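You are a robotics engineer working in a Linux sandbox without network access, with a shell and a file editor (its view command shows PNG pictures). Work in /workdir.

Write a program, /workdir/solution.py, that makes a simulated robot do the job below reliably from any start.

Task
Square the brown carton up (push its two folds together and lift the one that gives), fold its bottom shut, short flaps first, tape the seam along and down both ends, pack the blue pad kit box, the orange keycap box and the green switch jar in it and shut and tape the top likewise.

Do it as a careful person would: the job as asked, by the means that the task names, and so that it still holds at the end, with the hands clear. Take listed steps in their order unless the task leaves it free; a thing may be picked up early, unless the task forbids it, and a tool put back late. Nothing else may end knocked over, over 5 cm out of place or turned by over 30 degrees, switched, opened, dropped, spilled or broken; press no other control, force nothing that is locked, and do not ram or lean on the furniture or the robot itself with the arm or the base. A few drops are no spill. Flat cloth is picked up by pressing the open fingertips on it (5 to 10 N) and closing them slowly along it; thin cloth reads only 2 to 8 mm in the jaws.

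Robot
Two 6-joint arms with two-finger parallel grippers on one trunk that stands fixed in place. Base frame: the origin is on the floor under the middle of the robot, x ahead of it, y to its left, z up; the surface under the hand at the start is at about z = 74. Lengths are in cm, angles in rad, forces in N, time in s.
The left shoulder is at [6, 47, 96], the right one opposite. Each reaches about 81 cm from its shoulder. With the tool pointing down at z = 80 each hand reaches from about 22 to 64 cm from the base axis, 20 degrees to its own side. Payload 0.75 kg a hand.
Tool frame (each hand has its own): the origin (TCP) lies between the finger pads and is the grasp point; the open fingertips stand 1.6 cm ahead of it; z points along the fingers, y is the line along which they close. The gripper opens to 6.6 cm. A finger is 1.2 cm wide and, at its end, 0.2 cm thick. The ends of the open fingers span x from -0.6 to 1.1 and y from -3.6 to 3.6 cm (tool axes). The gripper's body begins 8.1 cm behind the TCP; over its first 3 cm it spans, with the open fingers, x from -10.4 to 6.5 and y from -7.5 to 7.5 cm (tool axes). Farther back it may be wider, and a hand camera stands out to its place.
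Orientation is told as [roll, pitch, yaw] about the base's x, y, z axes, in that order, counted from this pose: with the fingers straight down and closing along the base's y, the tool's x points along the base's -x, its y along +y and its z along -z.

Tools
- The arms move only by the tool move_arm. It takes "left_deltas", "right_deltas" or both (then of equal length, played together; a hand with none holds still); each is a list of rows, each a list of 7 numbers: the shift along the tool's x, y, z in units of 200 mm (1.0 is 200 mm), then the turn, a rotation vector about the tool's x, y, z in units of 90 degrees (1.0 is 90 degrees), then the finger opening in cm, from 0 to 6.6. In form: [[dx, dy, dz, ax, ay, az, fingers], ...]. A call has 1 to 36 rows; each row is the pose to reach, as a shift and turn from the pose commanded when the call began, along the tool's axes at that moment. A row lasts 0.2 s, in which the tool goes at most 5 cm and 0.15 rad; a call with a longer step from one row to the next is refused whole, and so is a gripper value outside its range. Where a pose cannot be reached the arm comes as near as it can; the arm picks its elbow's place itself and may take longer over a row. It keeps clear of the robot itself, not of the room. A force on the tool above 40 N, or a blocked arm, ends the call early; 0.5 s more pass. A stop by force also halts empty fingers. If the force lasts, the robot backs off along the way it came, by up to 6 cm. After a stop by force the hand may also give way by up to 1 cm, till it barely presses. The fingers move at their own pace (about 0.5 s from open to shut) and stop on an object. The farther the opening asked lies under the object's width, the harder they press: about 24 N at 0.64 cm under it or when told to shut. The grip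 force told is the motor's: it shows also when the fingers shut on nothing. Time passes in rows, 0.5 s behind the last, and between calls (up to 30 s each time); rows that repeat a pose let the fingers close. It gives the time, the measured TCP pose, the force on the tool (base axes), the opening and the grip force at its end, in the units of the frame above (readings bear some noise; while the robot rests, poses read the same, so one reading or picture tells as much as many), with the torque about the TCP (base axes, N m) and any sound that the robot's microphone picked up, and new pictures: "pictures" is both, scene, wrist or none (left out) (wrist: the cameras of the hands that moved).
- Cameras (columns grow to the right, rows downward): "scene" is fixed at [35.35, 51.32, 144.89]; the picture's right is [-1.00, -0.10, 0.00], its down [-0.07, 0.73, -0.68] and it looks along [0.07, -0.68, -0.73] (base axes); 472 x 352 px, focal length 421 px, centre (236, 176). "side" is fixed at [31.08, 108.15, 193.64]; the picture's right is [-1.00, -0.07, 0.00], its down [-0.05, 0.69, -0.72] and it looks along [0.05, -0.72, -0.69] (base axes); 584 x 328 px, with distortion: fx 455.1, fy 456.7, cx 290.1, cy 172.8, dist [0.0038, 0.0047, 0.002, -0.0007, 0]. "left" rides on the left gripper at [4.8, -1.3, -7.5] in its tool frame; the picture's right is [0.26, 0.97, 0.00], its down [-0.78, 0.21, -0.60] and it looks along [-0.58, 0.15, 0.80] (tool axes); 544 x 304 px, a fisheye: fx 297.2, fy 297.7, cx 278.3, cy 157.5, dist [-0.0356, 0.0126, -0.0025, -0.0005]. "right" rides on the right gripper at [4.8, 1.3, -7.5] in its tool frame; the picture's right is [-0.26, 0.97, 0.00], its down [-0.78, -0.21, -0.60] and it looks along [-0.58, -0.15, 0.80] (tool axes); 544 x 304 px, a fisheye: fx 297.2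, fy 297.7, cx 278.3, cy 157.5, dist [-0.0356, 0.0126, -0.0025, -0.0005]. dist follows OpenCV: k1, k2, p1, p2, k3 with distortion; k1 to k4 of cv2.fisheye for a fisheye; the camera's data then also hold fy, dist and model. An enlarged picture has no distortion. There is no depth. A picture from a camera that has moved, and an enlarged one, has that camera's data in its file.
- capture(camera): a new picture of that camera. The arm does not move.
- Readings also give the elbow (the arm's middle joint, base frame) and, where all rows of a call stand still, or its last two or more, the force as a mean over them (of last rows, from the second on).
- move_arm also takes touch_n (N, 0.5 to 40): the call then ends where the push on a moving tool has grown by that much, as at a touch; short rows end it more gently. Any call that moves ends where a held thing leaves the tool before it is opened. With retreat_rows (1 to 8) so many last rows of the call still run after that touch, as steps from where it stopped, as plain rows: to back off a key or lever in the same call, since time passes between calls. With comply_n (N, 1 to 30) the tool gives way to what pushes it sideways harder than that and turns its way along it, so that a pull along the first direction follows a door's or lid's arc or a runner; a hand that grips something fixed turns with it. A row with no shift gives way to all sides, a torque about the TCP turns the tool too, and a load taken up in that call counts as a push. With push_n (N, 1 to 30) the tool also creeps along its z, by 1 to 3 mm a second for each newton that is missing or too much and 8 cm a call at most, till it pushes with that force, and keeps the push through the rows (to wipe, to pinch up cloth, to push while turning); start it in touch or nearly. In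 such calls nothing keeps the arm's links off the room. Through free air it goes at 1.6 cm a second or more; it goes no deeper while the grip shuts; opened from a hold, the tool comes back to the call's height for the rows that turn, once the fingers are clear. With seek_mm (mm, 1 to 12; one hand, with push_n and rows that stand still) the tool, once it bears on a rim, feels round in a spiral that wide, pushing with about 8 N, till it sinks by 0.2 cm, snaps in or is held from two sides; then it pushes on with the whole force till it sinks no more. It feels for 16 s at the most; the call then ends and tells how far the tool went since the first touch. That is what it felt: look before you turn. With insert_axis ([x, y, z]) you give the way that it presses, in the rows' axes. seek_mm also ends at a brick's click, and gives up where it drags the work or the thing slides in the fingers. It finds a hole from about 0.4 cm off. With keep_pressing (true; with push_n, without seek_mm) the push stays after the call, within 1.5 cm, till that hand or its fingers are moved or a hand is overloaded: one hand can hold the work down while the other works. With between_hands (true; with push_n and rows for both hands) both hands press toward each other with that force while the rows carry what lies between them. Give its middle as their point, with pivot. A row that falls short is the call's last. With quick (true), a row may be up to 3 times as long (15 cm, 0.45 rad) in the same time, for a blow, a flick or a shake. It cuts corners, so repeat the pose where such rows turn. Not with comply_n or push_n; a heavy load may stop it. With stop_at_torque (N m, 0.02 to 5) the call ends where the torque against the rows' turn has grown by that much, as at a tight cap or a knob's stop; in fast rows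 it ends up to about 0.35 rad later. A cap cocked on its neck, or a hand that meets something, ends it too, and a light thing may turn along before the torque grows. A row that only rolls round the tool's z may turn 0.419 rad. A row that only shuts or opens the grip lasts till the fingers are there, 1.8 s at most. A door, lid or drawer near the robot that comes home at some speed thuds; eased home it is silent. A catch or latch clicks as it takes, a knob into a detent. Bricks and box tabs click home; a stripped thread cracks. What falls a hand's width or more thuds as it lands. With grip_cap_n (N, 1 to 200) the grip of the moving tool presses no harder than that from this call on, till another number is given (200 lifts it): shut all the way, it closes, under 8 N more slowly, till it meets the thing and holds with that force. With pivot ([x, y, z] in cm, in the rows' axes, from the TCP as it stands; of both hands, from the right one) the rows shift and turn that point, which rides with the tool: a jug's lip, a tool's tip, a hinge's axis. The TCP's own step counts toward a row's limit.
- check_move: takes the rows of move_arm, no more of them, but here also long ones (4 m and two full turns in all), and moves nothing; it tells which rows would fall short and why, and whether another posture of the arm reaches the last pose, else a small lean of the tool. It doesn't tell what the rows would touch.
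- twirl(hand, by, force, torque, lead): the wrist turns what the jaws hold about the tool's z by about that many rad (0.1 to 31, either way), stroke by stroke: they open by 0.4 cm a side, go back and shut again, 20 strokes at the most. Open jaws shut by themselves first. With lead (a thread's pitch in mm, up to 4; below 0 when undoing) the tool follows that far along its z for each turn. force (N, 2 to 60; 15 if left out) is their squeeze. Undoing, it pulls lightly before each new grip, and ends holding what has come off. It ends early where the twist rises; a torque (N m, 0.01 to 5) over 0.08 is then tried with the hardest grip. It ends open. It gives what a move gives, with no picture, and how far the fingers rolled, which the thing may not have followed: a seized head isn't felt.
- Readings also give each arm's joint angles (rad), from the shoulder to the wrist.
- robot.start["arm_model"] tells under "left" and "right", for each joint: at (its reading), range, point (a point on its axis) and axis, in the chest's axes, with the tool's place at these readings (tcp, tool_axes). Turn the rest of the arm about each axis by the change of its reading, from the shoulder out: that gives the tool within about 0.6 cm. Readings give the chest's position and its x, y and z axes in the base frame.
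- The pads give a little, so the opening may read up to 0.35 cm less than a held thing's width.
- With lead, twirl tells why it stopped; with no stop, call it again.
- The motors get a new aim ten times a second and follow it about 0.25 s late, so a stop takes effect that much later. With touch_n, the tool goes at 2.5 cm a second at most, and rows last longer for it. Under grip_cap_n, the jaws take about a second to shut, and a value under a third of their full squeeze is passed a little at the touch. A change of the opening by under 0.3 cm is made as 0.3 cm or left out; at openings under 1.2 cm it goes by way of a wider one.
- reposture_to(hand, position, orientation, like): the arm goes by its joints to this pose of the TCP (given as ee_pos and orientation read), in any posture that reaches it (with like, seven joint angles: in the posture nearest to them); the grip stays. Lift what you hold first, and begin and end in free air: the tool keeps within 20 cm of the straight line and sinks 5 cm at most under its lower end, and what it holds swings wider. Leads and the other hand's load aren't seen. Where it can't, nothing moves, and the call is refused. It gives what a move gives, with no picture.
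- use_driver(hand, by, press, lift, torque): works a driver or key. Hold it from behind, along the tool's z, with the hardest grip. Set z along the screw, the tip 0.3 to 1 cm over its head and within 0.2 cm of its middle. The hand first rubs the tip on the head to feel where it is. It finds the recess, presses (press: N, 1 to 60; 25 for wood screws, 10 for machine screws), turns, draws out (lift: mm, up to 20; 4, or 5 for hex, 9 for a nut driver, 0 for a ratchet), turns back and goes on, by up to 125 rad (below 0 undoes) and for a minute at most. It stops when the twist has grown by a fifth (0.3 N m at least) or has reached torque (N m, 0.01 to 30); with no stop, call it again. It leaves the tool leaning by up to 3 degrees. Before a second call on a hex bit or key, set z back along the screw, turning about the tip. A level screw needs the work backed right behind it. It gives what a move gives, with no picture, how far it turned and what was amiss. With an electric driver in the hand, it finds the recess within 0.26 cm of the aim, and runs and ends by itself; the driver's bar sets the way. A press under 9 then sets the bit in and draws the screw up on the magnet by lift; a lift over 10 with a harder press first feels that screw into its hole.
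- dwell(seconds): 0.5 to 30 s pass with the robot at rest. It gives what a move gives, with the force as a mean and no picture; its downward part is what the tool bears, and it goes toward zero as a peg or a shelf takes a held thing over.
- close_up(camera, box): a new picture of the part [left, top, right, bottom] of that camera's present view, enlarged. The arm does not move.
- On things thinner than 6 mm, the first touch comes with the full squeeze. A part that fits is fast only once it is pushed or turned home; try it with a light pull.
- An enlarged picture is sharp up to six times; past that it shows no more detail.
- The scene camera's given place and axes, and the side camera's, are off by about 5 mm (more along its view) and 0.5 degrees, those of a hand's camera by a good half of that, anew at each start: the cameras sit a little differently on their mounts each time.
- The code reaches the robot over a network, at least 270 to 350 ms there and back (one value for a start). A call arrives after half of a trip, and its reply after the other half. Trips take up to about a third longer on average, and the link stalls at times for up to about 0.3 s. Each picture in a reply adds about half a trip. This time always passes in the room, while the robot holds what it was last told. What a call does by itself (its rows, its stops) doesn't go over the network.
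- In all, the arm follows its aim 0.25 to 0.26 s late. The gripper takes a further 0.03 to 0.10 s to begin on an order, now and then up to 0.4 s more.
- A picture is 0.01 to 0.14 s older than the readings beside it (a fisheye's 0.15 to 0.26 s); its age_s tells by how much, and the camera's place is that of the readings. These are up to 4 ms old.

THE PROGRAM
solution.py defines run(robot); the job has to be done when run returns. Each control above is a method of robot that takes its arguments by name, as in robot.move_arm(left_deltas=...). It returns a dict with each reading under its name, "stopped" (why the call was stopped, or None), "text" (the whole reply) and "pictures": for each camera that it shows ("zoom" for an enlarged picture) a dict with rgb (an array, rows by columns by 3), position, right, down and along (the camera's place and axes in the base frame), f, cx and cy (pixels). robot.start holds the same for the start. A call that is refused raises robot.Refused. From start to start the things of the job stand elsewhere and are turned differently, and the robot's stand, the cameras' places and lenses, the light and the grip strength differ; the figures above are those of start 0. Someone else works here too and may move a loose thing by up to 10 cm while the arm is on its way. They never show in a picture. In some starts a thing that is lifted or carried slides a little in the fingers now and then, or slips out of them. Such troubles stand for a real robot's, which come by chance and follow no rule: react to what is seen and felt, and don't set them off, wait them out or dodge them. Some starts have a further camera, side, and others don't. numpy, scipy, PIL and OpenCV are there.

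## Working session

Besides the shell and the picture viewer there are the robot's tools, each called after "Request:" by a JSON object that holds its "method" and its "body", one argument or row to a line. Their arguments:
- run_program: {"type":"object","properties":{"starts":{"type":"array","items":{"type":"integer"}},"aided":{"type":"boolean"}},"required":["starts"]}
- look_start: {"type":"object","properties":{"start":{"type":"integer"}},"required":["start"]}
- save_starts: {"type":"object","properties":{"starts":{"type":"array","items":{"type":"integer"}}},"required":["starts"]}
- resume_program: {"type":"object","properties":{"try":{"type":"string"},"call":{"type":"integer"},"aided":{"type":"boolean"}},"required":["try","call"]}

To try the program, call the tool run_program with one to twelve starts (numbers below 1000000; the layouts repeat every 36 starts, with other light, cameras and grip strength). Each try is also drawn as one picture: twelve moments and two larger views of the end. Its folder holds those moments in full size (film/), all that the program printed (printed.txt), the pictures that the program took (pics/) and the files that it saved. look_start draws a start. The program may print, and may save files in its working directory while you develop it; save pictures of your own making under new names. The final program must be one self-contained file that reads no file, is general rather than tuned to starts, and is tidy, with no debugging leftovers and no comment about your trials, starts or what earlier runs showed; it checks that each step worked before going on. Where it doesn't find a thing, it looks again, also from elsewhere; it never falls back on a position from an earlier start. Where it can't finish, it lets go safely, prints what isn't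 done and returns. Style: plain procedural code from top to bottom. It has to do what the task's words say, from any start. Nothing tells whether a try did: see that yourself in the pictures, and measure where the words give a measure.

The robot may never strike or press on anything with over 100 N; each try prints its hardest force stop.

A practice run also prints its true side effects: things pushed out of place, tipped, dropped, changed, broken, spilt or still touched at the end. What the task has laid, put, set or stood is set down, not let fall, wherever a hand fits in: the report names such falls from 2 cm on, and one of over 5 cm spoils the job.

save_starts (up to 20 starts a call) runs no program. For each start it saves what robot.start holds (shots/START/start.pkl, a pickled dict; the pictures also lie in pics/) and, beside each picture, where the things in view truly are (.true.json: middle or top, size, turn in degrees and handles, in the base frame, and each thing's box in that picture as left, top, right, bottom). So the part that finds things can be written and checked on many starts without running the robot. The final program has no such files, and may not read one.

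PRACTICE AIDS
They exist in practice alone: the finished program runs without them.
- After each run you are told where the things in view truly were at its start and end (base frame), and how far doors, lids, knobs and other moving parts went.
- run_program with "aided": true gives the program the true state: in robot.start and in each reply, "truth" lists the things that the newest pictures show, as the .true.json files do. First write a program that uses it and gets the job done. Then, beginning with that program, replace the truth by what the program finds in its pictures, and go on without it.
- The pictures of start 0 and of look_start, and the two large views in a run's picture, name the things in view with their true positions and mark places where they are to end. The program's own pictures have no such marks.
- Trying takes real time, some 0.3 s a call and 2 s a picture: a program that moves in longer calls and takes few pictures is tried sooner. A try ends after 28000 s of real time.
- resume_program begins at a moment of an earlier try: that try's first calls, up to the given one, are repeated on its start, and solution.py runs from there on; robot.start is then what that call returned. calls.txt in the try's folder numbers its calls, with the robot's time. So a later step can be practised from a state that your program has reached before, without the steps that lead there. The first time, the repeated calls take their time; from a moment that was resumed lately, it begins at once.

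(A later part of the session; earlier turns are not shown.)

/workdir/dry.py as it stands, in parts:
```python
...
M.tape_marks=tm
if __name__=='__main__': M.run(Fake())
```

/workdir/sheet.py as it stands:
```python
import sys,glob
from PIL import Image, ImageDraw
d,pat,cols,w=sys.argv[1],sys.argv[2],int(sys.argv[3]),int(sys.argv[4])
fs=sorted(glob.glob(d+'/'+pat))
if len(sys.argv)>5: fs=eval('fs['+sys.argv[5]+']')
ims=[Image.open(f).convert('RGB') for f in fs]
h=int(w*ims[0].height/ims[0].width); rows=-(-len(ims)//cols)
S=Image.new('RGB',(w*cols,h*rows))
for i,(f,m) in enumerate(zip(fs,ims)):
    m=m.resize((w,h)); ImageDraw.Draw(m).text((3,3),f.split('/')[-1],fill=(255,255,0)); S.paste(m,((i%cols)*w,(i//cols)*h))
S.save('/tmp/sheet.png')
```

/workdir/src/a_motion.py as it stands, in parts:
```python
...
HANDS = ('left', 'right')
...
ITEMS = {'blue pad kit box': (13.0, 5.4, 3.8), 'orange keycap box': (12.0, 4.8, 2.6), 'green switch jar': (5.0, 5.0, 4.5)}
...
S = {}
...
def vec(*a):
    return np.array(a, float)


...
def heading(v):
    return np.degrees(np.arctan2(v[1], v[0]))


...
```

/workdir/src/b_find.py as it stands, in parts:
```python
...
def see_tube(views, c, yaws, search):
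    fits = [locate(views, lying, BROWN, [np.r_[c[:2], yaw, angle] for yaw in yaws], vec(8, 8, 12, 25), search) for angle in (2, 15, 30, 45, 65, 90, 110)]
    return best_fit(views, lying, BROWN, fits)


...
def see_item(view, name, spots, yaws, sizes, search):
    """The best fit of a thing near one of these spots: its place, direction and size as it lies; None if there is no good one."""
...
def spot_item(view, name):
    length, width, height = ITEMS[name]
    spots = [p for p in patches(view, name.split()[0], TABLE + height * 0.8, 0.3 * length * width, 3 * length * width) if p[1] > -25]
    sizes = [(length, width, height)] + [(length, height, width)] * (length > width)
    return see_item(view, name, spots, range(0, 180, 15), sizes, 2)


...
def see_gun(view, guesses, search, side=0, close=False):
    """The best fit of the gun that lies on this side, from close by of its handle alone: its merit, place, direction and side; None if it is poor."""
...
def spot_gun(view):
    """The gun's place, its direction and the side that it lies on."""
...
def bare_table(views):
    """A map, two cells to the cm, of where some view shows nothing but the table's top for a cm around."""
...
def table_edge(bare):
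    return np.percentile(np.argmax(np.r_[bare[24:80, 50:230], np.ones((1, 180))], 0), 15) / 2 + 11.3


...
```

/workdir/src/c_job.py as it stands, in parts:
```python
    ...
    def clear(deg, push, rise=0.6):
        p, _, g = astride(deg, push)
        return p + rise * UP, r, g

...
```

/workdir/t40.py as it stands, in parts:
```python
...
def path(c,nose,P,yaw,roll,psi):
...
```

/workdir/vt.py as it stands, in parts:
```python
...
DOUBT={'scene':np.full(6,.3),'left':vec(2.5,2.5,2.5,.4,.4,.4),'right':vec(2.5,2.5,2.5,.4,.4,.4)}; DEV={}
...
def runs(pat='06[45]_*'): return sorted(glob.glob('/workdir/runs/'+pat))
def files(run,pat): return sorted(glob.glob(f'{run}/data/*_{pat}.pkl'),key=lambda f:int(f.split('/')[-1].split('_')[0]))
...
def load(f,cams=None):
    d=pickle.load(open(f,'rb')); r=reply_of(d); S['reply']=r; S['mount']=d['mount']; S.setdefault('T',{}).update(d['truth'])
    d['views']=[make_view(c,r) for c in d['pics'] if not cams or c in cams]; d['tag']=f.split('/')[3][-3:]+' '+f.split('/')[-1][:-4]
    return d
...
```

```bash
cd /workdir; cp solution.py /tmp/final_107.py; ls runs/107_start235/pics | grep png | tr '\n' ' '; python3 sheet.py runs/107_start235/pics '*_left.png' 3 640; cat t74.py; cat vt.py | head -60
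```

```text
000_left.png 000_right.png 000_scene.png 000_side.png 008_left.png 009_right.png 010_scene.png 015_left.png 016_right.png 021_left.png 022_right.png 026_left.png 031_left.png 035_left.png 041_left.png 044_left.png from vt import *
run='/workdir/runs/099_start216'; fresh(run)
st=pickle.load(open(run+'/state/294.pkl','rb')); S['error'],S['doubt'],S['white']=st['error'],st['doubt'],st['white']
c,f=vec(33.4,-4.4,74),way(-9.5)
for n,search in ((21,6),(22,12),(23,16)):
    d=load(files(run,'find_standing')[n-24]); views=d['views']; t=time.time()
    fits=[see_standing(views,c,f,vec(89,78,a,b),0,search) for a,b in ((50,50),(0,50),(50,0),(0,0))]
    for x,s,e in fits: print(n,x,round(s,2))
    print('best',best_fit(views,standing,BROWN,fits)[:2],time.time()-t)
# offline vision test helpers
import sys,glob,pickle,time,os
from dm import montage
src=''.join(open(f'/workdir/src/{p}.py').read() for p in ('a_motion','b_vision','b_find','c_job') if os.path.exists(f'/workdir/src/{p}.py'))
exec(compile(src,'lib','exec'))
np.set_printoptions(precision=1,suppress=True,linewidth=200)
DOUBT={'scene':np.full(6,.3),'left':vec(2.5,2.5,2.5,.4,.4,.4),'right':vec(2.5,2.5,2.5,.4,.4,.4)}; DEV={}
_t=open('/workdir/src/b_truth.py').read()
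import re
for fn in ('box_truth','shear','flap_truth'): exec(re.search(r'def %s\(.*?\n\n\n'%fn,_t,re.S).group(0))
def runs(pat='06[45]_*'): return sorted(glob.glob('/workdir/runs/'+pat))
def files(run,pat): return sorted(glob.glob(f'{run}/data/*_{pat}.pkl'),key=lambda f:int(f.split('/')[-1].split('_')[0]))
def reply_of(d):
    r={'pictures':d['pics']}
    for h in HANDS:
        p,R=d['pose'][h]; r[h+'_ee_pos']=p; r[h+'_orientation']=Rot.from_matrix(R@DOWN_AXES).as_euler('xyz'); r[h+'_opening']=d['opening'][h]
    return r
def load(f,cams=None):
    d=pickle.load(open(f,'rb')); r=reply_of(d); S['reply']=r; S['mount']=d['mount']; S.setdefault('T',{}).update(d['truth'])
    d['views']=[make_view(c,r) for c in d['pics'] if not cams or c in cams]; d['tag']=f.split('/')[3][-3:]+' '+f.split('/')[-1][:-4]
    return d
def fresh(run):
    S.clear(); S.update(white={},T={},error={k:np.zeros(6) for k in DOUBT},doubt=dict(DOUBT))
    for f in files(run,'survey?'): load(f)
def draw(view,parts,colours=None,bg=None,crop=True):
    im=(view['rgb'] if bg is None else np.dstack([view[bg]*255]*3)).astype(np.uint8).copy(); im[view['clear']<.5]=(im[view['clear']<.5]*.5+np.array([0,0,70])).astype(np.uint8)
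    im=cv2.resize(im,None,fx=2,fy=2); P=contours(view,parts); off,sure=match_edges(view,P,colours or ['brown']*len(parts),3)
    for p,o,s,k in zip(P['pixels'],P['outer'],sure,off): cv2.circle(im,tuple(np.round(p*2+.5).astype(int)),2,((0,255,0) if o else (0,200,255)) if s>.2 and abs(k)<1.6 else ((255,0,0) if o else (255,0,255)),-1)
    if crop and len(P['pixels']):
        m=((P['pixels'].min(0)+P['pixels'].max(0))).astype(int); h=max(int(np.ptp(P['pixels'],axis=0).max())+30,60)
        im=cv2.resize(cv2.getRectSubPix(im,(2*h,2*h),tuple(m.astype(float))),(400,400),interpolation=cv2.INTER_AREA)
    return im
def true_carton(d):
    T=d['truth']; c,u,n,w=box_truth(T); th=shear(T)
    if abs(w[2])<.5: return lying,np.r_[(c-7.5*cos(th)*u)[:2],heading(u),th]
    f=way(-14+wrap(heading(u)+14,180)); sh=th if np.cross(u,n)[2]>0 else 180-th
    return standing,np.r_[c[:2],heading(f),sh,flap_truth(T,f),0 if w[2]<0 else 90]
def true_gun(d,f):
    g=d['truth'].get('red tape gun'); l=np.cross(UP,f); F=np.column_stack([f,l,UP]); e=F.T@(vec(*g['handles'][0])-vec(*g['centre']))
    le=np.degrees(np.arctan2(-e[0],e[2]))-10.6; side=np.degrees(np.arcsin(e[1]/9.35))
    return vec(*g['centre']),F@turn((1,0,0),-side)@turn((0,1,0),-le)@np.array([[0,1,0],[0,0,-1],[-1,0,0.]]),le,side
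def calib(run):
    fresh(run); d=load(files(run,'tube')[0]); m,tr=true_carton(d); x,sh,E=fit(d['views'],m,BROWN,tr,vec(8,8,12,10),4); learn(d['views'],E)
def reload(f,cams=None):
    d=pickle.load(open(f,'rb')); S.update({k:(dict(v) if isinstance(v,dict) else v) for k,v in d['S'].items() if v is not None}); S['gun']=d['gun']; return load(f,cams)
def nth(run,n): return glob.glob(f'/workdir/runs/{run}/data/{n:02d}_*.pkl')[0]
log=print
```

View /tmp/sheet.png

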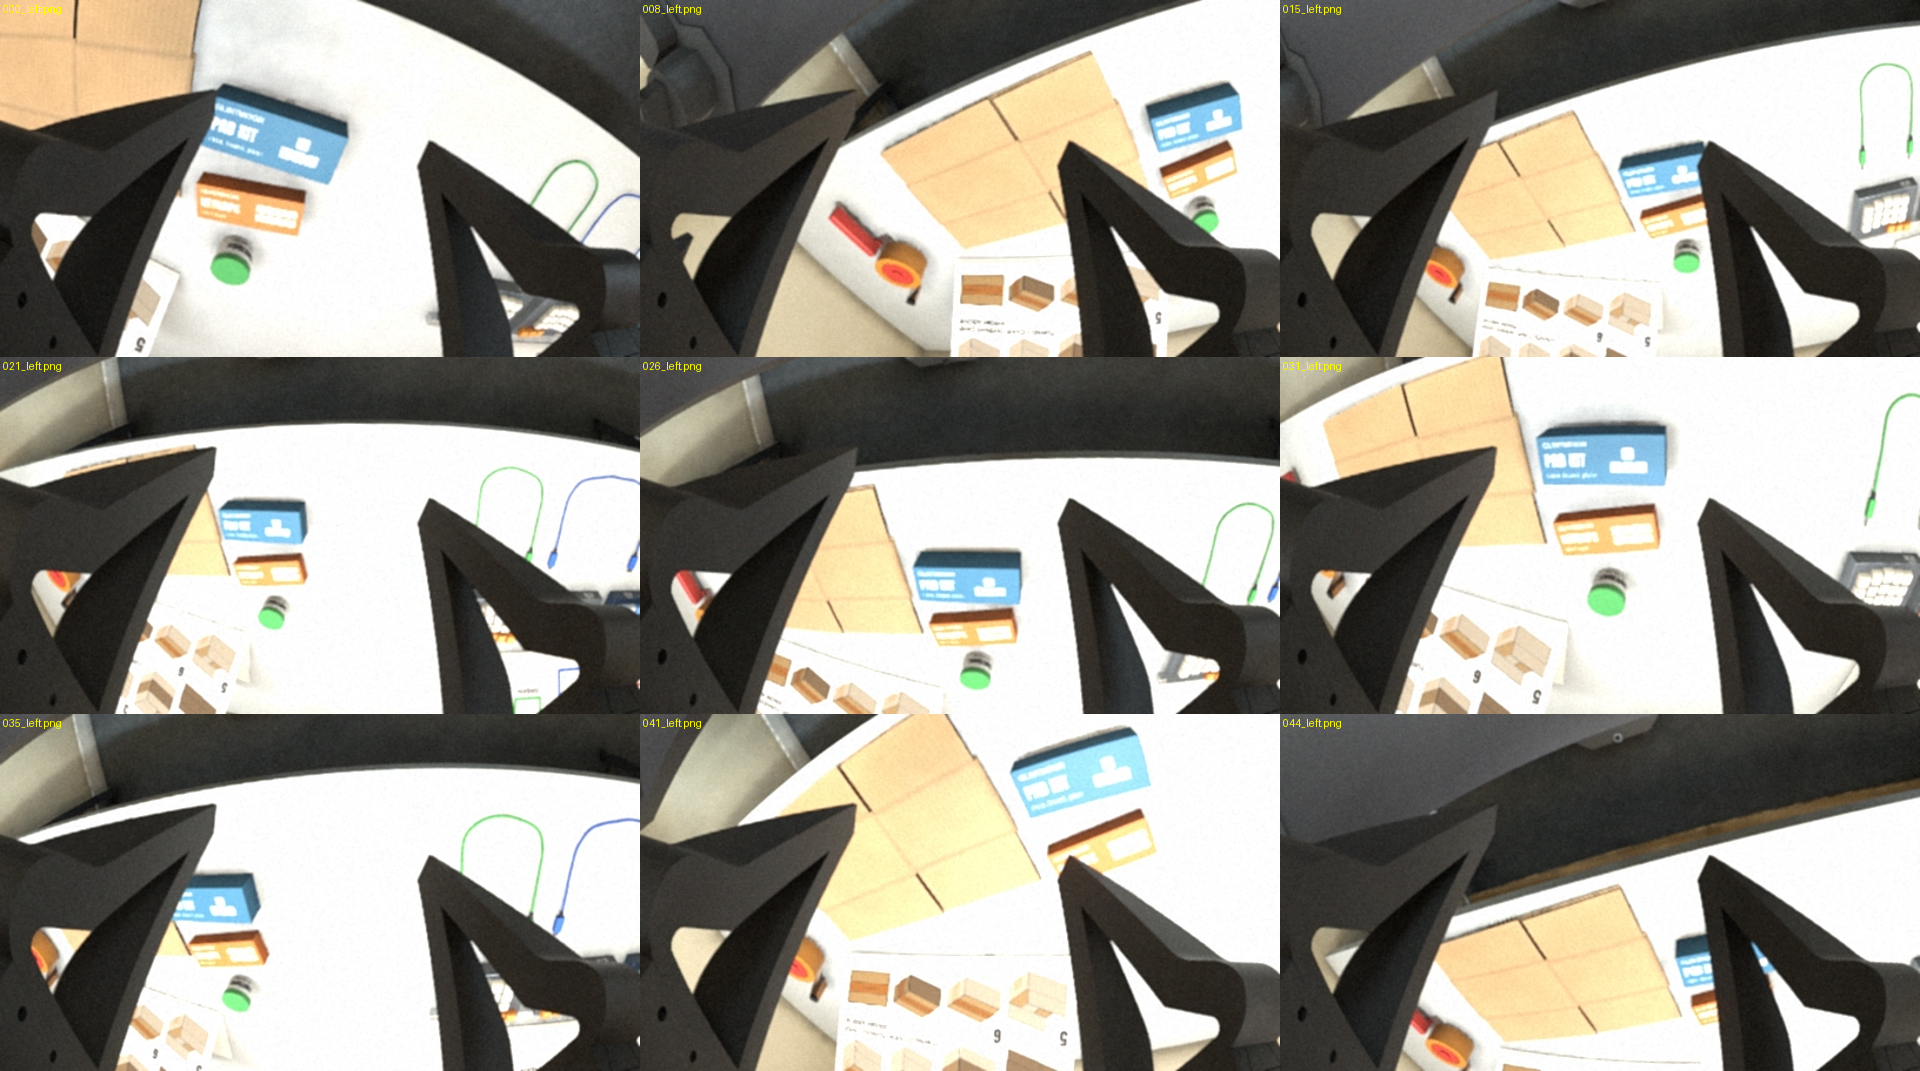

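```bash
cd /workdir; export OMP_NUM_THREADS=1 OPENBLAS_NUM_THREADS=1; cat runs/107_start235/pics/031_left.json | head -c 1200; echo; python3 - <<'E'
import numpy as np, cv2, glob, os
from PIL import Image
d='runs/107_start235/pics/'
def px(n,x,y):
    im=np.array(Image.open(d+n).convert('RGB')).astype(float); v=np.median(im[y-2:y+3,x-2:x+3].reshape(-1,3),0); l=np.log(v+4); return v,round(l[0]-l[1],2),round(l[1]-l[2],2)
k=544/640
for n,pts in (('031_left.png',{'orange':(1610-1280,548-357),'orange side':(1610-1280,514-357),'carton':(1470-1280,410-357),'blue':(1650-1280,445-357),'green':(1606-1280,600-357),'table':(1750-1280,450-357)}),
              ('041_left.png',{'orange':(1105-640,858-714),'carton':(930-640,800-714),'blue':(1120-640,755-714),'tape':(812-640,975-714)}),
              ('021_left.png',{'orange':(272,580-357),'carton':(205,550-357)}),
              ('000_left.png',{'orange':(248,218),'carton':(130,50),'table':(330,250)})):
    for name,(x,y) in pts.items(): print(n,name,px(n,int(x*k),int(y*k)))
# share of clipped pixels per run and camera
rows=[]
for r in sorted(glob.glob('runs/107_*')+glob.glob('runs/106_*')+glob.glob('runs/099_*')+glob.glob('runs/089_*')):
    out=[]
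    for cam in ('left','right','scene'):
        fs=sorted(glob.glob(f'{r}/pics/*_{cam}.png'),key=lambda n:int(os.path.basename(n).split('_')[0]))[1:4]
        out.append(np.mean([(np.array(Image.open(f).convert('RGB'))[...,0]>=251).mean() for f in fs]))
    rows.append((r[-3:],np.round(out,2)))
print(' '.join(f'{a}{b}' for a,b in rows if b.max()>0.05))
E
```

```text
{"position": [36.11, 24.08, 109.36], "right": [0.1552, 0.9798, -0.1262], "down": [0.824, -0.0579, 0.5637], "along": [0.5449, -0.1915, -0.8163], "f": 297.2, "cx": 278.3, "cy": 157.5, "fy": 297.7, "dist": [-0.0356, 0.0126, -0.0025, -0.0005], "model": "fisheye", "age_s": 0.167}
031_left.png orange (array([252., 209., 129.]), np.float64(0.18), np.float64(0.47))
031_left.png orange side (array([112.,  62.,  37.]), np.float64(0.56), np.float64(0.48))
031_left.png carton (array([255., 222., 163.]), np.float64(0.14), np.float64(0.3))
031_left.png blue (array([134., 192., 231.]), np.float64(-0.35), np.float64(-0.18))
031_left.png green (array([135., 248., 146.]), np.float64(-0.59), np.float64(0.52))
031_left.png table (array([255., 255., 255.]), np.float64(0.0), np.float64(0.0))
041_left.png orange (array([253., 234., 150.]), np.float64(0.08), np.float64(0.44))
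041_left.png carton (array([255., 240., 180.]), np.float64(0.06), np.float64(0.28))
041_left.png blue (array([172., 240., 255.]), np.float64(-0.33), np.float64(-0.06))
041_left.png tape (array([252., 187.,  88.]), np.float64(0.29), np.float64(0.73))
021_left.png orange (array([252., 220., 138.]), np.float64(0.13), np.float64(0.46))
021_left.png carton (array([255., 247., 185.]), np.float64(0.03), np.float64(0.28))
000_left.png orange (array([255., 186., 113.]), np.float64(0.31), np.float64(0.48))
000_left.png carton (array([225., 187., 137.]), np.float64(0.18), np.float64(0.3))
000_left.png table (array([255., 255., 255.]), np.float64(0.0), np.float64(0.0))
193[0.   0.06 0.01] 197[0.06 0.04 0.06] 225[0.03 0.06 0.  ] 226[0.05 0.   0.15] 233[0.   0.05 0.07] 235[0.35 0.   0.04] 243[0.29 0.02 0.03]
```

```bash
cd /workdir; sed -n 22,100p src/b_find.py; ls shots | wc -l; ls shots | head -50 | tr '\n' ' '; cat src/devhead.py | head -80
```

```text
def best_fit(views, model, colours, fits):
    return max(fits, key=lambda found: agreement(list(map(corrected, views, found[2])), model(found[0]), colours))


def best_place(views, parts, colour, reach):
    """How well the parts cover patches of this colour in all views, at their best shift over the table by up to reach cm; and that shift."""
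    z, n, scores = np.vstack(parts)[:, 2].mean(), int(2 * reach), 0
    for view in views:
        shadows = [2 * on_plane(view, project(view, part), z)[:, :2].clip(-99, 149) for part in parts]
        low = np.floor(np.vstack(shadows).min(0)) - 4
        size = (np.vstack(shadows).max(0) - low + 5).astype(int)
        inside = np.zeros(size[::-1], np.float32)
        for shadow in shadows:
            cv2.fillConvexPoly(inside, cv2.convexHull(np.round(shadow - low).astype(np.int32)), 1)
        cells = np.stack(np.meshgrid(*((low[k] + np.arange(-n, size[k] + n)) / 2 for k in (0, 1)), z), -1)[:, :, 0]
        shows = sample((2 * view[colour] - 1) * view['clear'], project(view, cells))
        scores += cv2.matchTemplate(shows, 1.7 * inside - 0.7 * cv2.dilate(inside, np.ones((7, 7))), cv2.TM_CCORR)
    return scores.max(), (vec(*np.unravel_index(scores.argmax(), scores.shape)[::-1]) - n) / 2


def locate(views, model, colours, guesses, spread, search, tries=1):
    """Fits the model from the most promising guesses; gives the best fit."""
    placed = [(*best_place(list(map(calibrated, views)), model(x), colours[0], search), x) for x in guesses]
    starts = [np.r_[x[:2] + shift, x[2:]] for _, shift, x in sorted(placed, key=lambda p: -p[0])[:tries]]
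    return best_fit(views, model, colours, [fit(views, model, colours, x, spread, min(search, 5)) for x in starts])


def learn(views, errors):
    """Keeps what a good fit has shown of the errors of the hands' cameras."""
    for view, error in zip(views, errors):
        name = view['name']
        if name in HANDS:
            known = S['doubt'][name][0] < 2
            S['error'][name] = (S['error'][name] + (0.3 if known else 1) * (error - S['error'][name])) * vec(1, 1, 1, 0, 0, 0)
            S['doubt'][name] = vec(1.3, 1.3, 1.3, 0.4, 0.4, 0.4)


def see_tube(views, c, yaws, search):
    fits = [locate(views, lying, BROWN, [np.r_[c[:2], yaw, angle] for yaw in yaws], vec(8, 8, 12, 25), search) for angle in (2, 15, 30, 45, 65, 90, 110)]
    return best_fit(views, lying, BROWN, fits)


def flap_angle(views, x, k):
    """The angle at which flap k best explains the pictures: by its free edge, by its outline, and by being bright where it faces up."""
    angles = np.arange(-60, 140 if k < 6 else 96, 3.0)
    others = [part for i, part in enumerate(standing(x)) if i != k and not (k > 5 and i in (4, 5) and x[i] > 60)]
    flaps = np.array([standing(np.r_[x[:k], angle, x[k + 1:]])[k] for angle in angles])[:, :, None, None]
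    hinge, side, length, thick = flaps[:, 0], *(flaps[:, i] - flaps[:, 0] for i in (4, 2, 1))
    grid = hinge + thick / 2 + np.linspace(0.06, 0.94, 12)[:, None, None] * side + vec(0.15, 0.35, 0.55, 0.75, 0.9, 1)[:, None] * length
    score = np.zeros(len(angles))
    for view in views:
        pixels, rays = project(view, grid), grid - view['place']
        seen = (sample(view['clear'], pixels) > 0.9) & ~hidden(view, grid, others)
        facing = np.sum(thick * rays, -1) / np.linalg.norm(rays, axis=-1) / BOARD
        brown, lit = sample(view['brown'], pixels), ramp(sample(view['light'], pixels), -0.75, -0.45)
        shade = abs(lit - ramp(-np.sign(facing) * thick[..., 2] / BOARD, 0.1, 0.45))
        face = np.where(sample(cover(view, others), pixels), 0.4 * (brown - 1), 2 * brown - 1) - 0.6 * shade * brown
        across = (pixels[:, -1, -1] - pixels[:, 0, -1])[:, None, None, ::-1] * (1, -1)
        line = np.log(sample(view['rgb'], pixels[:, :, -1:] + across / np.linalg.norm(across, axis=-1, keepdims=True) * np.arange(-3, 4)[:, None]) + 8)
        step = np.linalg.norm(line[:, :, 2:] - line[:, :, :-2], axis=-1) * vec(0.6, 0.9, 1, 0.9, 0.6)
        score += np.sum((face * seen * abs(facing))[..., :-1], (1, 2)) * 0.4 + np.sum((ramp(step.max(-1), 0.04, 0.3) - 0.35) * seen[..., -1], 1)
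    return angles[score.argmax()]


def see_standing(views, c, f, flaps, below, search):
    """The standing carton with the angles of its upper flaps; the short ones only while the long ones leave them in sight."""
    guesses = [np.r_[c[:2], heading(f) + yaw, 90 + shear, flaps, below] for yaw in range(-21, 22, 7) for shear in (0, -9)]
    loose = min(flaps) < 90
    x, share, errors = locate(views, standing, BROWN, guesses, np.r_[5, 5, 10, 5, [4 * loose] * 4, 0], search)
    for _ in range(3 * loose):
        before = x.copy()
        for k in (6, 7, 4, 5):
            if k > 5 or max(x[6:8]) < 25:
                x[k] = flap_angle(list(map(corrected, views, errors)), x, k)
        changed = abs(x - before).max() > 8
        x, share, errors = fit(views, standing, BROWN, x, vec(5, 5, 10, 5, 2, 2, 2, 2, 0), 0, errors, 2 * (changed or share < 0.6))
        if not changed:
            break
36
0 1 10 11 12 13 14 15 16 17 18 19 2 20 21 22 23 24 25 26 27 28 29 3 30 31 32 33 34 35 4 5 6 7 8 9 import os, glob, pickle
from PIL import Image
np.set_printoptions(precision=1, suppress=True, linewidth=200)
DEV = {'n': 0, 'log': None, 'cam': {}, 'warn': set()}
def log(*a):
    if DEV['log'] is None: DEV['log'] = open('log.txt', 'w')
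    print(*a, file=DEV['log'], flush=True)
def save(pic, name):
    DEV['n'] += 1
    Image.fromarray(pic['rgb']).save(f"s{DEV['n']:02d}_{str(name).replace(' ','_')}.png")
def zoom(name, p, half=25, cam='side'):
    rb = S['robot']
    if not S.get('side', 1): cam = 'scene'
    if cam not in DEV['cam']: DEV['cam'][cam] = rb.capture(camera=cam)['pictures'][cam]
    c = DEV['cam'][cam]; d = np.asarray(p, float) - c['position']; z = d @ c['along']
    u = np.array([c['cx'] + c['f'] * (d @ c['right']) / z, c['cy'] + c['f'] * (d @ c['down']) / z]); H, W = c['rgb'].shape[:2]
    h = min(half * c['f'] / z, H / 2); w = h * W / H
    u[0] = np.clip(u[0], w, W - w); u[1] = np.clip(u[1], h, H - h)
    save(rb.close_up(camera=cam, box=[int(u[0] - w), int(u[1] - h), int(u[0] + w), int(u[1] + h)])['pictures']['zoom'], name)
def shot(name, cam):
    r = S['robot'].capture(camera=cam); save(r['pictures'][cam], name); return r
def st(name='', hands=HANDS):
    r = S['reply']
    for h in hands:
        p, R = pose(h)
        log(f"  {name} {h[0]} p={p} err={p - S['aim'][h][0]} F={np.round(r[h + '_ft_force'])} o={r[h + '_opening']} g={r[h + '_grasp_force']}")
class Spy:
    def __init__(s, rb): s.rb = rb; s.start = rb.start; s.Refused = rb.Refused; s.n = 0
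    def __getattr__(s, name):
        f = getattr(s.rb, name)
        def g(**k):
            s.n += 1
            r = f(**k)
            for l in (r.get('text') or '').split('\n'):
                if 'out of reach' in l or 'heard' in l or 'left the' in l: log('  TEXT', s.n, l[:160])
            if r.get('stopped'): log('  STOPPED', s.n, r['stopped'][:110])
            return r
        return g
def mark(name):
    os.makedirs('state', exist_ok=True)
    pickle.dump({k: v for k, v in S.items() if k != 'robot'} | {'reply': {a: b for a, b in S['reply'].items() if a != 'pictures'}}, open(f"state/{S['robot'].n}.pkl", 'wb'))
    log(f"== {name} call {S['robot'].n} t={S['reply']['clock']:.0f}")
def start(robot, run=None, call=0):
    rb = Spy(robot)
    if run is None: begin(rb); S['side'] = 'side' in rb.start['pictures']; S['T'] = {}
    else:
        S.update(pickle.load(open(glob.glob(f'/workdir/runs/{run}*/state/{call}.pkl')[0], 'rb'))); S['robot'] = rb; rb.n = call
    S.setdefault('rips', 0)
    S['aided'] = 'truth' in rb.start
    return rb
HULL = np.array([(x, y, z) for x in (-6, -11.3) for y in (-2.2, 2.2) for z in (-9.5, -13.8)] + [(x, y, z) for x in (-2, 2) for y in (-7.5, 7.5) for z in (-8.1, -11.3)]
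    + [(6.3, y, z) for y in (-2, 2) for z in (-7.3, -9.4)] + [(0, 0, 1.6)] + [(x, y, z) for x in (-2.3, 2.3) for y in (-2.3, 2.3) for z in (-15, -22)])
def platform(h, p, r):
    P = p + HULL @ r.T
    return np.maximum(P[:, 0] - 19.9, P[:, 2] - 84).min()
_lead = lead
def lead(h, p, r):
    q, d = joints(h, p, r), stretch(h, p, r)
    bad = [i for i in range(6) if q[i] < LOW[i] + .05 or q[i] > HIGH[i] - .05] + (['far'] if d > 59.3 else [])
    bad += ['body'] if platform(h, p, r) < -1.5 else []
    key = (h, tuple(bad), S['robot'].n)
    if bad and key not in DEV['warn']: DEV['warn'].add(key); log('  LIMIT', S['robot'].n, h, bad, p, np.round(q, 2).tolist(), round(d, 1))
    return _lead(h, p, r)

def resume(robot):
    """Finds the saved state that belongs to this moment; gives the robot and the mark's name."""
    n = os.getcwd().split('start')[-1]
    for d in sorted(glob.glob(f'/workdir/runs/*_start{n}'), reverse=True):
        if d == os.getcwd() or not os.path.exists(d + '/log.txt'): continue
        for l in open(d + '/log.txt'):
            if l.startswith('== ') and abs(float(l.split('t=')[1]) - robot.start['clock']) < 7:
                w = l.split(); rb = start(robot, d.split('/')[-1], int(w[3])); log('resumed', d[-12:], l.strip()); return rb, w[1]
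```

```bash
cd /workdir; export OMP_NUM_THREADS=1 OPENBLAS_NUM_THREADS=1; cat > t80.py <<'E'
import numpy as np, cv2, glob, os
from PIL import Image
seen={}
for r in sorted(glob.glob('runs/*_start*')):
    n=r.split('start')[-1]
    fs=glob.glob(r+'/pics/00[6-9]_left.png')+glob.glob(r+'/pics/01[0-2]_left.png')
    if int(r[5:8])>=64 and fs and n not in seen: seen[n]=r
rows=[]
for n,r in seen.items():
    out=[]
    for cam in ('left','right','scene'):
        fs=sorted(glob.glob(f'{r}/pics/*_{cam}.png'),key=lambda n:int(os.path.basename(n).split('_')[0]))[1:2]
        if not fs: out+=[0,0]; continue
        im=cv2.GaussianBlur(np.array(Image.open(fs[0]).convert('RGB')).astype(np.float32),(0,0),1.5); l=np.log(im+4); a,b=l[...,0]-l[...,1],l[...,1]-l[...,2]
        m=(b>0.22)&(b<0.45)&(a>0.0)&(a<0.36)&(im[...,1]>110)&((a>0.13)|(im[...,0]>248))
        out+=[np.median(im[m][:,1]) if m.sum()>500 else 0,np.median(im[m][:,0]) if m.sum()>500 else 0]
    rows.append([int(n)]+out)
rows=np.array(rows); print(len(rows))
for k,cam in ((1,'left'),(3,'right'),(5,'scene')):
    v=rows[rows[:,k]>0]; print(cam,'card G pct',np.percentile(v[:,k],[0,5,25,50,75,90,95,100]).round(),'R>=248:',[(int(x[0]),int(x[k])) for x in v if x[k+1]>=248])
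print(np.corrcoef(rows[:,[1,3,5]].T).round(2))
E
python3 t80.py; ls runs/106_start220/data | tr '\n' ' ' | cut -c1-2500; sed -n 1,154p src/b_truth.py | grep -n "def \|pickle" 
```

```text
118
left card G pct [114. 129. 142. 150. 162. 176. 184. 223.] R>=248: [(235, 222)]
right card G pct [115. 127. 139. 150. 162. 178. 195. 209.] R>=248: []
scene card G pct [115. 118. 135. 144. 156. 164. 176. 233.] R>=248: [(158, 233)]
[[1.   0.24 0.46]
 [0.24 1.   0.23]
 [0.46 0.23 1.  ]]
01_find_tube.pkl 02_survey.pkl 03_survey.pkl 04_take_item.pkl 05_take_item.pkl 06_find_item.pkl 07_take_item.pkl 08_take_item.pkl 09_find_item.pkl 10_take_item.pkl 11_take_item.pkl 12_find_item.pkl 13_find_tube.pkl 14_find_tube.pkl 15_find_tube.pkl 16_find_tube.pkl 17_find_tube.pkl 18_find_tube.pkl 19_find_tube.pkl 20_find_tube.pkl 21_find_standing.pkl 22_find_standing.pkl 23_find_standing.pkl 24_find_gun.pkl 25_grip_gun.pkl 26_grip_gun.pkl 27_sight_side.pkl 28_hold_seam.pkl 29_sight_front.pkl 30_sight_front.pkl 31_sight_front.pkl 32_find_gun.pkl 33_find_standing.pkl 34_untaped.pkl 35_find_standing.pkl 36_find_standing.pkl 37_find_standing.pkl 38_find_standing.pkl 39_find_gun.pkl 40_grip_gun.pkl 41_grip_gun.pkl 42_sight_side.pkl 43_sight_front.pkl 44_sight_front.pkl 45_sight_front.pkl 46_find_gun.pkl 47_find_standing.pkl 48_untaped.pkl 49_find_standing.pkl 50_find_standing.pkl 51_find_standing.pkl 52_find_item.pkl 53_take_item.pkl 54_take_item.pkl 55_find_standing.pkl 56_find_item.pkl 57_take_item.pkl 58_take_item.pkl 59_find_standing.pkl 60_find_item.pkl 61_take_item.pkl 62_take_item.pkl 63_find_standing.pkl 64_find_standing.pkl 65_find_standing.pkl 66_find_standing.pkl 67_find_gun.pkl 68_grip_gun.pkl 69_grip_gun.pkl 70_sight_side.pkl 71_hold_seam.pkl 72_sight_front.pkl 73_sight_front.pkl 74_sight_front.pkl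 75_find_gun.pkl 76_find_standing.pkl 77_untaped.pkl 78_find_standing.pkl 79_find_standing.pkl 80_find_standing.pkl 81_find_standing.pkl 82_find_gun.pkl 83_grip_gun.pkl 84_grip_gun.pkl 85_sight_side.pkl 86_sight_front.pkl 87_sight_front.pkl 88_sight_front.pkl 89_find_gun.pkl 90_find_standing.pkl 91_untaped.pkl 
5:def soft(f):
6:    def g(*a, **k):
13:def things(cams=('side', 'scene')):
22:def box_truth(T):
35:def shear(T):
40:def flap_truth(T, f):
47:def flap_note(step, place):
64:def note(name, pic=None, half=22):
76:def look(*cams):
83:    pickle.dump(dict(name=name, pics=pics, truth=T, pose={h: pose(h) for h in HANDS}, aim=dict(S['aim']), gun=S.get('gun'), edge=S.get('edge'), call=S['robot'].n,
91:def told_tube(x, share):
98:def told_standing(x, share):
105:def told_item(name, seen):
111:def told_gun(seen):
117:def told_packed(c, f):
122:def gun_truth(top):
131:def told_held(name, q, m, share, c, f, top):
137:def gun_note(name, c, f, top):
142:def box_off(c, f):
147:def told_in(c, f):
152:def gun_state(name):
```

```bash
cd /workdir; export OMP_NUM_THREADS=1 OPENBLAS_NUM_THREADS=1; sed -n 76,90p src/b_truth.py; cat > t81.py <<'E'
from vt import *
# colours of card and orange box tops, white balanced, in the left camera's survey views
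rows=[]
for run in runs('106_*')+runs('099_*'):
    S.clear(); S.update(white={},T={},error={k:np.zeros(6) for k in DOUBT},doubt=dict(DOUBT))
    ds=[load(f,['left']) for f in files(run,'find_tube')[:1]+files(run,'survey')]
    v=ds[0]['views'][0]; card=(v['brown']>.9)&(v['light']>-.45)&(v['rgb'][...,0]<245)
    o=[]
    for f in files(run,'take_item'):
        v2=load(f,['left'])['views'][0]; m=(v2['orange']>.9)&(v2['light']>-.6)&(v2['b']>.3)&(v2['seen']>0)
        if m.sum()>4000: o=[np.median(v2[k][m]) for k in 'ab']+[np.percentile(v2['b'][m],10),np.median(v2['rgb'][m][:,0])/100]; break
    t=[]
    for f in files(run,'untaped')[:1]:
        v2=load(f,['left'])['views'][0]; m=(v2['b']>.45)&(v2['light']>-.55)&(v2['a']<.6)&(v2['a']>.15)&(v2['seen']>0)
        if m.sum()>500: t=[np.median(v2[k][m]) for k in 'ab']
    print(run[-3:],'white',np.round(S['white']['left'][1:],2).tolist(),'card',[round(float(x),2) for x in (np.median(v['a'][card]),np.median(v['b'][card]),np.percentile(v['b'][card],95))],'orange',[round(float(x),2) for x in o],'tape',[round(float(x),2) for x in t])
E
python3 t81.py
```

```text
def look(*cams):
    import sys
    R = [S['robot'].capture(camera=cam) for cam in cams]; pics = {cam: r['pictures'][cam] for cam, r in zip(cams, R)}
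    T = DEV['T'] = {t['name']: t for r in R for t in r.get('truth') or []} | things()
    fr = sys._getframe(1); name = fr.f_code.co_name
    if name == 'look_at': name = fr.f_back.f_code.co_name
    os.makedirs('data', exist_ok=True); DEV['d'] = DEV.get('d', 0) + 1
    pickle.dump(dict(name=name, pics=pics, truth=T, pose={h: pose(h) for h in HANDS}, aim=dict(S['aim']), gun=S.get('gun'), edge=S.get('edge'), call=S['robot'].n,
                     opening={h: opening(h) for h in HANDS}, mount=S['mount'], S={k: S.get(k) for k in ('white', 'error', 'doubt', 'items', 'home', 'flaps')},
                     args={k: v for k, v in (fr.f_back if name.startswith('find_') and fr.f_code.co_name == 'look_at' else fr).f_locals.items() if isinstance(v, (np.ndarray, float, int, str, tuple)) and np.size(k) and len(repr(v)) < 600}),
                open(f"data/{DEV['d']:02d}_{name}.pkl", 'wb'))
    return [make_view(name, S['reply'] | {'pictures': pics}) for name in cams]


@soft
220 white [0.029999999329447746, 0.07999999821186066, 5.28000020980835] card [0.19, 0.29, 0.31] orange [0.51, 0.52, 0.41, 2.22] tape [0.4, 0.87]
221 white [-0.009999999776482582, 0.05999999865889549, 5.300000190734863] card [0.19, 0.28, 0.3] orange [0.54, 0.59, 0.45, 2.51] tape [0.4, 0.87]
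222 white [-0.019999999552965164, 0.05000000074505806, 5.110000133514404] card [0.2, 0.29, 0.31] orange [0.54, 0.46, 0.38, 1.66] tape []
223 white [0.019999999552965164, 0.10000000149011612, 5.099999904632568] card [0.19, 0.29, 0.31] orange [0.54, 0.49, 0.41, 1.78] tape [0.4, 0.92]
224 white [-0.019999999552965164, 0.05999999865889549, 5.289999961853027] card [0.19, 0.29, 0.3] orange [0.55, 0.56, 0.47, 2.03] tape [0.39, 0.83]
225 white [0.009999999776482582, 0.03999999910593033, 5.289999961853027] card [0.19, 0.28, 0.4] orange [] tape [0.37, 0.86]
226 white [-0.019999999552965164, 0.05000000074505806, 5.409999847412109] card [0.18, 0.27, 0.28] orange [0.47, 0.45, 0.36, 2.38] tape [0.32, 0.81]
227 white [-0.019999999552965164, 0.05000000074505806, 5.409999847412109] card [0.2, 0.28, 0.38] orange [0.41, 0.4, 0.37, 2.26] tape [0.35, 0.74]
228 white [0.019999999552965164, 0.09000000357627869, 5.260000228881836] card [0.2, 0.29, 0.34] orange [0.45, 0.48, 0.39, 2.16] tape [0.39, 0.9]
229 white [0.03999999910593033, 0.07999999821186066, 5.139999866485596] card [0.2, 0.29, 0.32] orange [] tape [0.4, 0.9]
230 white [-0.0, 0.05000000074505806, 5.340000152587891] card [0.19, 0.29, 0.31] orange [0.53, 0.45, 0.38, 2.17] tape []
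231 white [-0.05000000074505806, 0.029999999329447746, 5.360000133514404] card [0.19, 0.28, 0.29] orange [0.52, 0.41, 0.37, 1.91] tape [0.39, 0.8]
208 white [0.029999999329447746, 0.10000000149011612, 5.230000019073486] card [0.19, 0.3, 0.31] orange [] tape [0.41, 0.92]
209 white [-0.019999999552965164, 0.05999999865889549, 5.309999942779541] card [0.19, 0.29, 0.3] orange [0.51, 0.55, 0.49, 2.37] tape []
210 white [-0.03999999910593033, 0.029999999329447746, 5.320000171661377] card [0.19, 0.29, 0.3] orange [0.53, 0.54, 0.38, 2.34] tape []
211 white [-0.029999999329447746, 0.05000000074505806, 5.239999771118164] card [0.19, 0.28, 0.3] orange [0.52, 0.58, 0.44, 2.15] tape [0.4, 0.88]
212 white [0.009999999776482582, 0.05000000074505806, 5.309999942779541] card [0.19, 0.28, 0.3] orange [0.53, 0.45, 0.38, 1.95] tape [0.4, 0.87]
213 white [-0.019999999552965164, 0.05999999865889549, 5.269999980926514] card [0.19, 0.28, 0.3] orange [0.53, 0.59, 0.4, 2.36] tape [0.39, 0.85]
214 white [-0.0, 0.07999999821186066, 5.360000133514404] card [0.19, 0.29, 0.35] orange [0.5, 0.45, 0.37, 2.14] tape [0.38, 0.89]
215 white [-0.029999999329447746, 0.03999999910593033, 4.989999771118164] card [0.2, 0.29, 0.31] orange [] tape [0.36, 0.66]
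216 white [0.029999999329447746, 0.07999999821186066, 5.179999828338623] card [0.19, 0.29, 0.31] orange [0.53, 0.44, 0.35, 1.79] tape []
217 white [-0.019999999552965164, 0.05000000074505806, 5.349999904632568] card [0.19, 0.28, 0.3] orange [0.52, 0.6, 0.44, 2.46] tape [0.37, 0.65]
218 white [-0.009999999776482582, 0.09000000357627869, 5.130000114440918] card [0.19, 0.3, 0.32] orange [0.53, 0.44, 0.35, 1.77] tape [0.41, 0.92]
219 white [0.009999999776482582, 0.03999999910593033, 5.269999980926514] card [0.19, 0.27, 0.29] orange [0.53, 0.43, 0.37, 1.85] tape [0.4, 0.87]
```

```bash
cd /workdir; export OMP_NUM_THREADS=1 OPENBLAS_NUM_THREADS=1; cat > t82.py <<'E'
import vt
from vt import *
# synthetic overexposure: finds under a gain against finds without
G=float(sys.argv[1]); pats=sys.argv[2:]
_reply=vt.reply_of; GAIN={}
def reply_of(d):
    r=_reply(d); r['pictures']={c:dict(p,rgb=np.clip(np.clip(p['rgb']*GAIN.get(c,1.),0,254)+np.random.normal(0,1.5,p['rgb'].shape)*(c in GAIN),0,255).astype(np.uint8)) for c,p in r['pictures'].items()}; return r
vt.reply_of=reply_of
def card_g(d,cam):
    v=[v for v in d['views'] if v['name']==cam][0]; return np.median(v['rgb'][(v['brown']>.9)&(v['light']>-.45)][:,1])
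def whites(run):
    S.clear(); S.update(white={},T={},error={k:np.zeros(6) for k in DOUBT},doubt=dict(DOUBT))
    return [load(f) for f in files(run,'find_tube')[:1]+files(run,'survey')]
def get(f):
    w=S['white']; d=pickle.load(open(f,'rb')); S.update({k:(dict(v) if isinstance(v,dict) else v) for k,v in d['S'].items() if v is not None}); S['white']=w; S['gun']=d['gun']; return load(f)
def finds(run):
    out={}; ds=whites(run); w={c:np.round(S['white'][c],2).tolist() for c in HANDS if c in S['white']}
    x,sh,_=see_tube(ds[0]['views'],vec(41,-9,74),np.arange(-40,41,8)-90,22); out['tube']=np.r_[x[:2],sh]
    d=get(files(run,'survey')[0])
    for name in ITEMS:
        s=spot_item(d['views'][0],name); out[name[:4]]=s and s[0][:2]
    s=spot_gun(d['views'][1]); out['gun']=s and np.r_[s[0][:2],s[2]]
    out['edge']=vec(table_edge(bare_table(ds[0]['views'][:2]+ds[1]['views']+ds[2]['views'])))
    for f in files(run,'take_item')[-6:]:
        d=get(f); a=d['args']; s=see_item(d['views'][0],a['name'],[a['p']],[heading(a['along'])],[a['size']],3); out[os.path.basename(f)[:2]+a['name'][:4]]=s and s[0][:2]
    for f in files(run,'grip_gun')[:2]:
        d=get(f); a=d['args']; s=see_gun(d['views'][0],[np.r_[a['c'][:2],heading(a['nose'])]],3,a['side'],True); out[os.path.basename(f)[:2]+'grip']=s and s[1][:2]
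    return out,w
if __name__=='__main__':
  for run in sum((runs(p) for p in pats),[]):
    GAIN.clear(); ref,w0=finds(run); d=whites(run)[0]; GAIN.update({c:G/card_g(d,c) for c in HANDS}); new,w=finds(run)
    print(run[-3:],w0['left'],w.get('left'),' '.join(f"{k}:{'-' if ref[k] is None else 'LOST' if new[k] is None else round(float(np.abs(new[k]-ref[k]).max()),1)}" for k in ref),flush=True)
E
time python3 t82.py 225 '106_start22[0-5]' 2>&1 | cut -c1-260
```

```text
220 [98269.0, 0.03, 0.08, 5.28] [13442.0, 0.03, 0.09, 5.31] tube:0.8 blue:0.3 oran:LOST gree:0.4 gun:0.0 edge:0.5 53blue:0.1 54blue:0.0 57oran:0.4 58oran:0.0 61gree:0.0 62gree:0.0 25grip:0.0 26grip:0.0
221 [120248.0, -0.01, 0.06, 5.3] [19677.0, -0.01, 0.06, 5.29] tube:1.1 blue:0.2 oran:LOST gree:0.4 gun:0.0 edge:0.0 51blue:0.2 52blue:0.1 55oran:0.0 56oran:0.0 59gree:0.0 60gree:0.0 23grip:0.1 24grip:0.1
222 [103733.0, -0.01, 0.06, 5.1] [22602.0, 0.0, 0.06, 5.36] tube:0.5 blue:0.1 oran:LOST gree:0.2 gun:0.1 edge:0.5 45blue:0.1 46blue:0.0 49oran:3.2 50oran:1.1 53gree:0.0 54gree:0.0 19grip:0.1 20grip:0.1
223 [110856.0, 0.02, 0.1, 5.1] [43477.0, 0.02, 0.11, 5.42] tube:19.6 blue:0.1 oran:LOST gree:0.1 gun:0.0 edge:0.0 51blue:0.1 52blue:0.1 55oran:0.1 56oran:0.0 59gree:0.0 60gree:0.0 22grip:0.0 23grip:0.0
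224 [118390.0, -0.02, 0.06, 5.29] [21781.0, -0.01, 0.06, 5.38] tube:0.5 blue:0.1 oran:0.9 gree:0.1 gun:0.0 edge:0.0 59blue:0.0 60blue:0.1 63oran:4.1 64oran:0.1 67gree:0.0 68gree:0.0 25grip:0.0 26grip:0.0
225 [113947.0, 0.01, 0.04, 5.39] [20596.0, 0.02, 0.05, 5.38] tube:0.8 blue:0.1 oran:LOST gree:0.3 gun:0.1 edge:0.0 46oran:0.5 47oran:0.0 50gree:0.0 51gree:0.0 53gree:0.0 54gree:0.0 15grip:0.0 16grip:0.0
real	2m29.601s
user	2m26.832s
sys	0m1.771s
```

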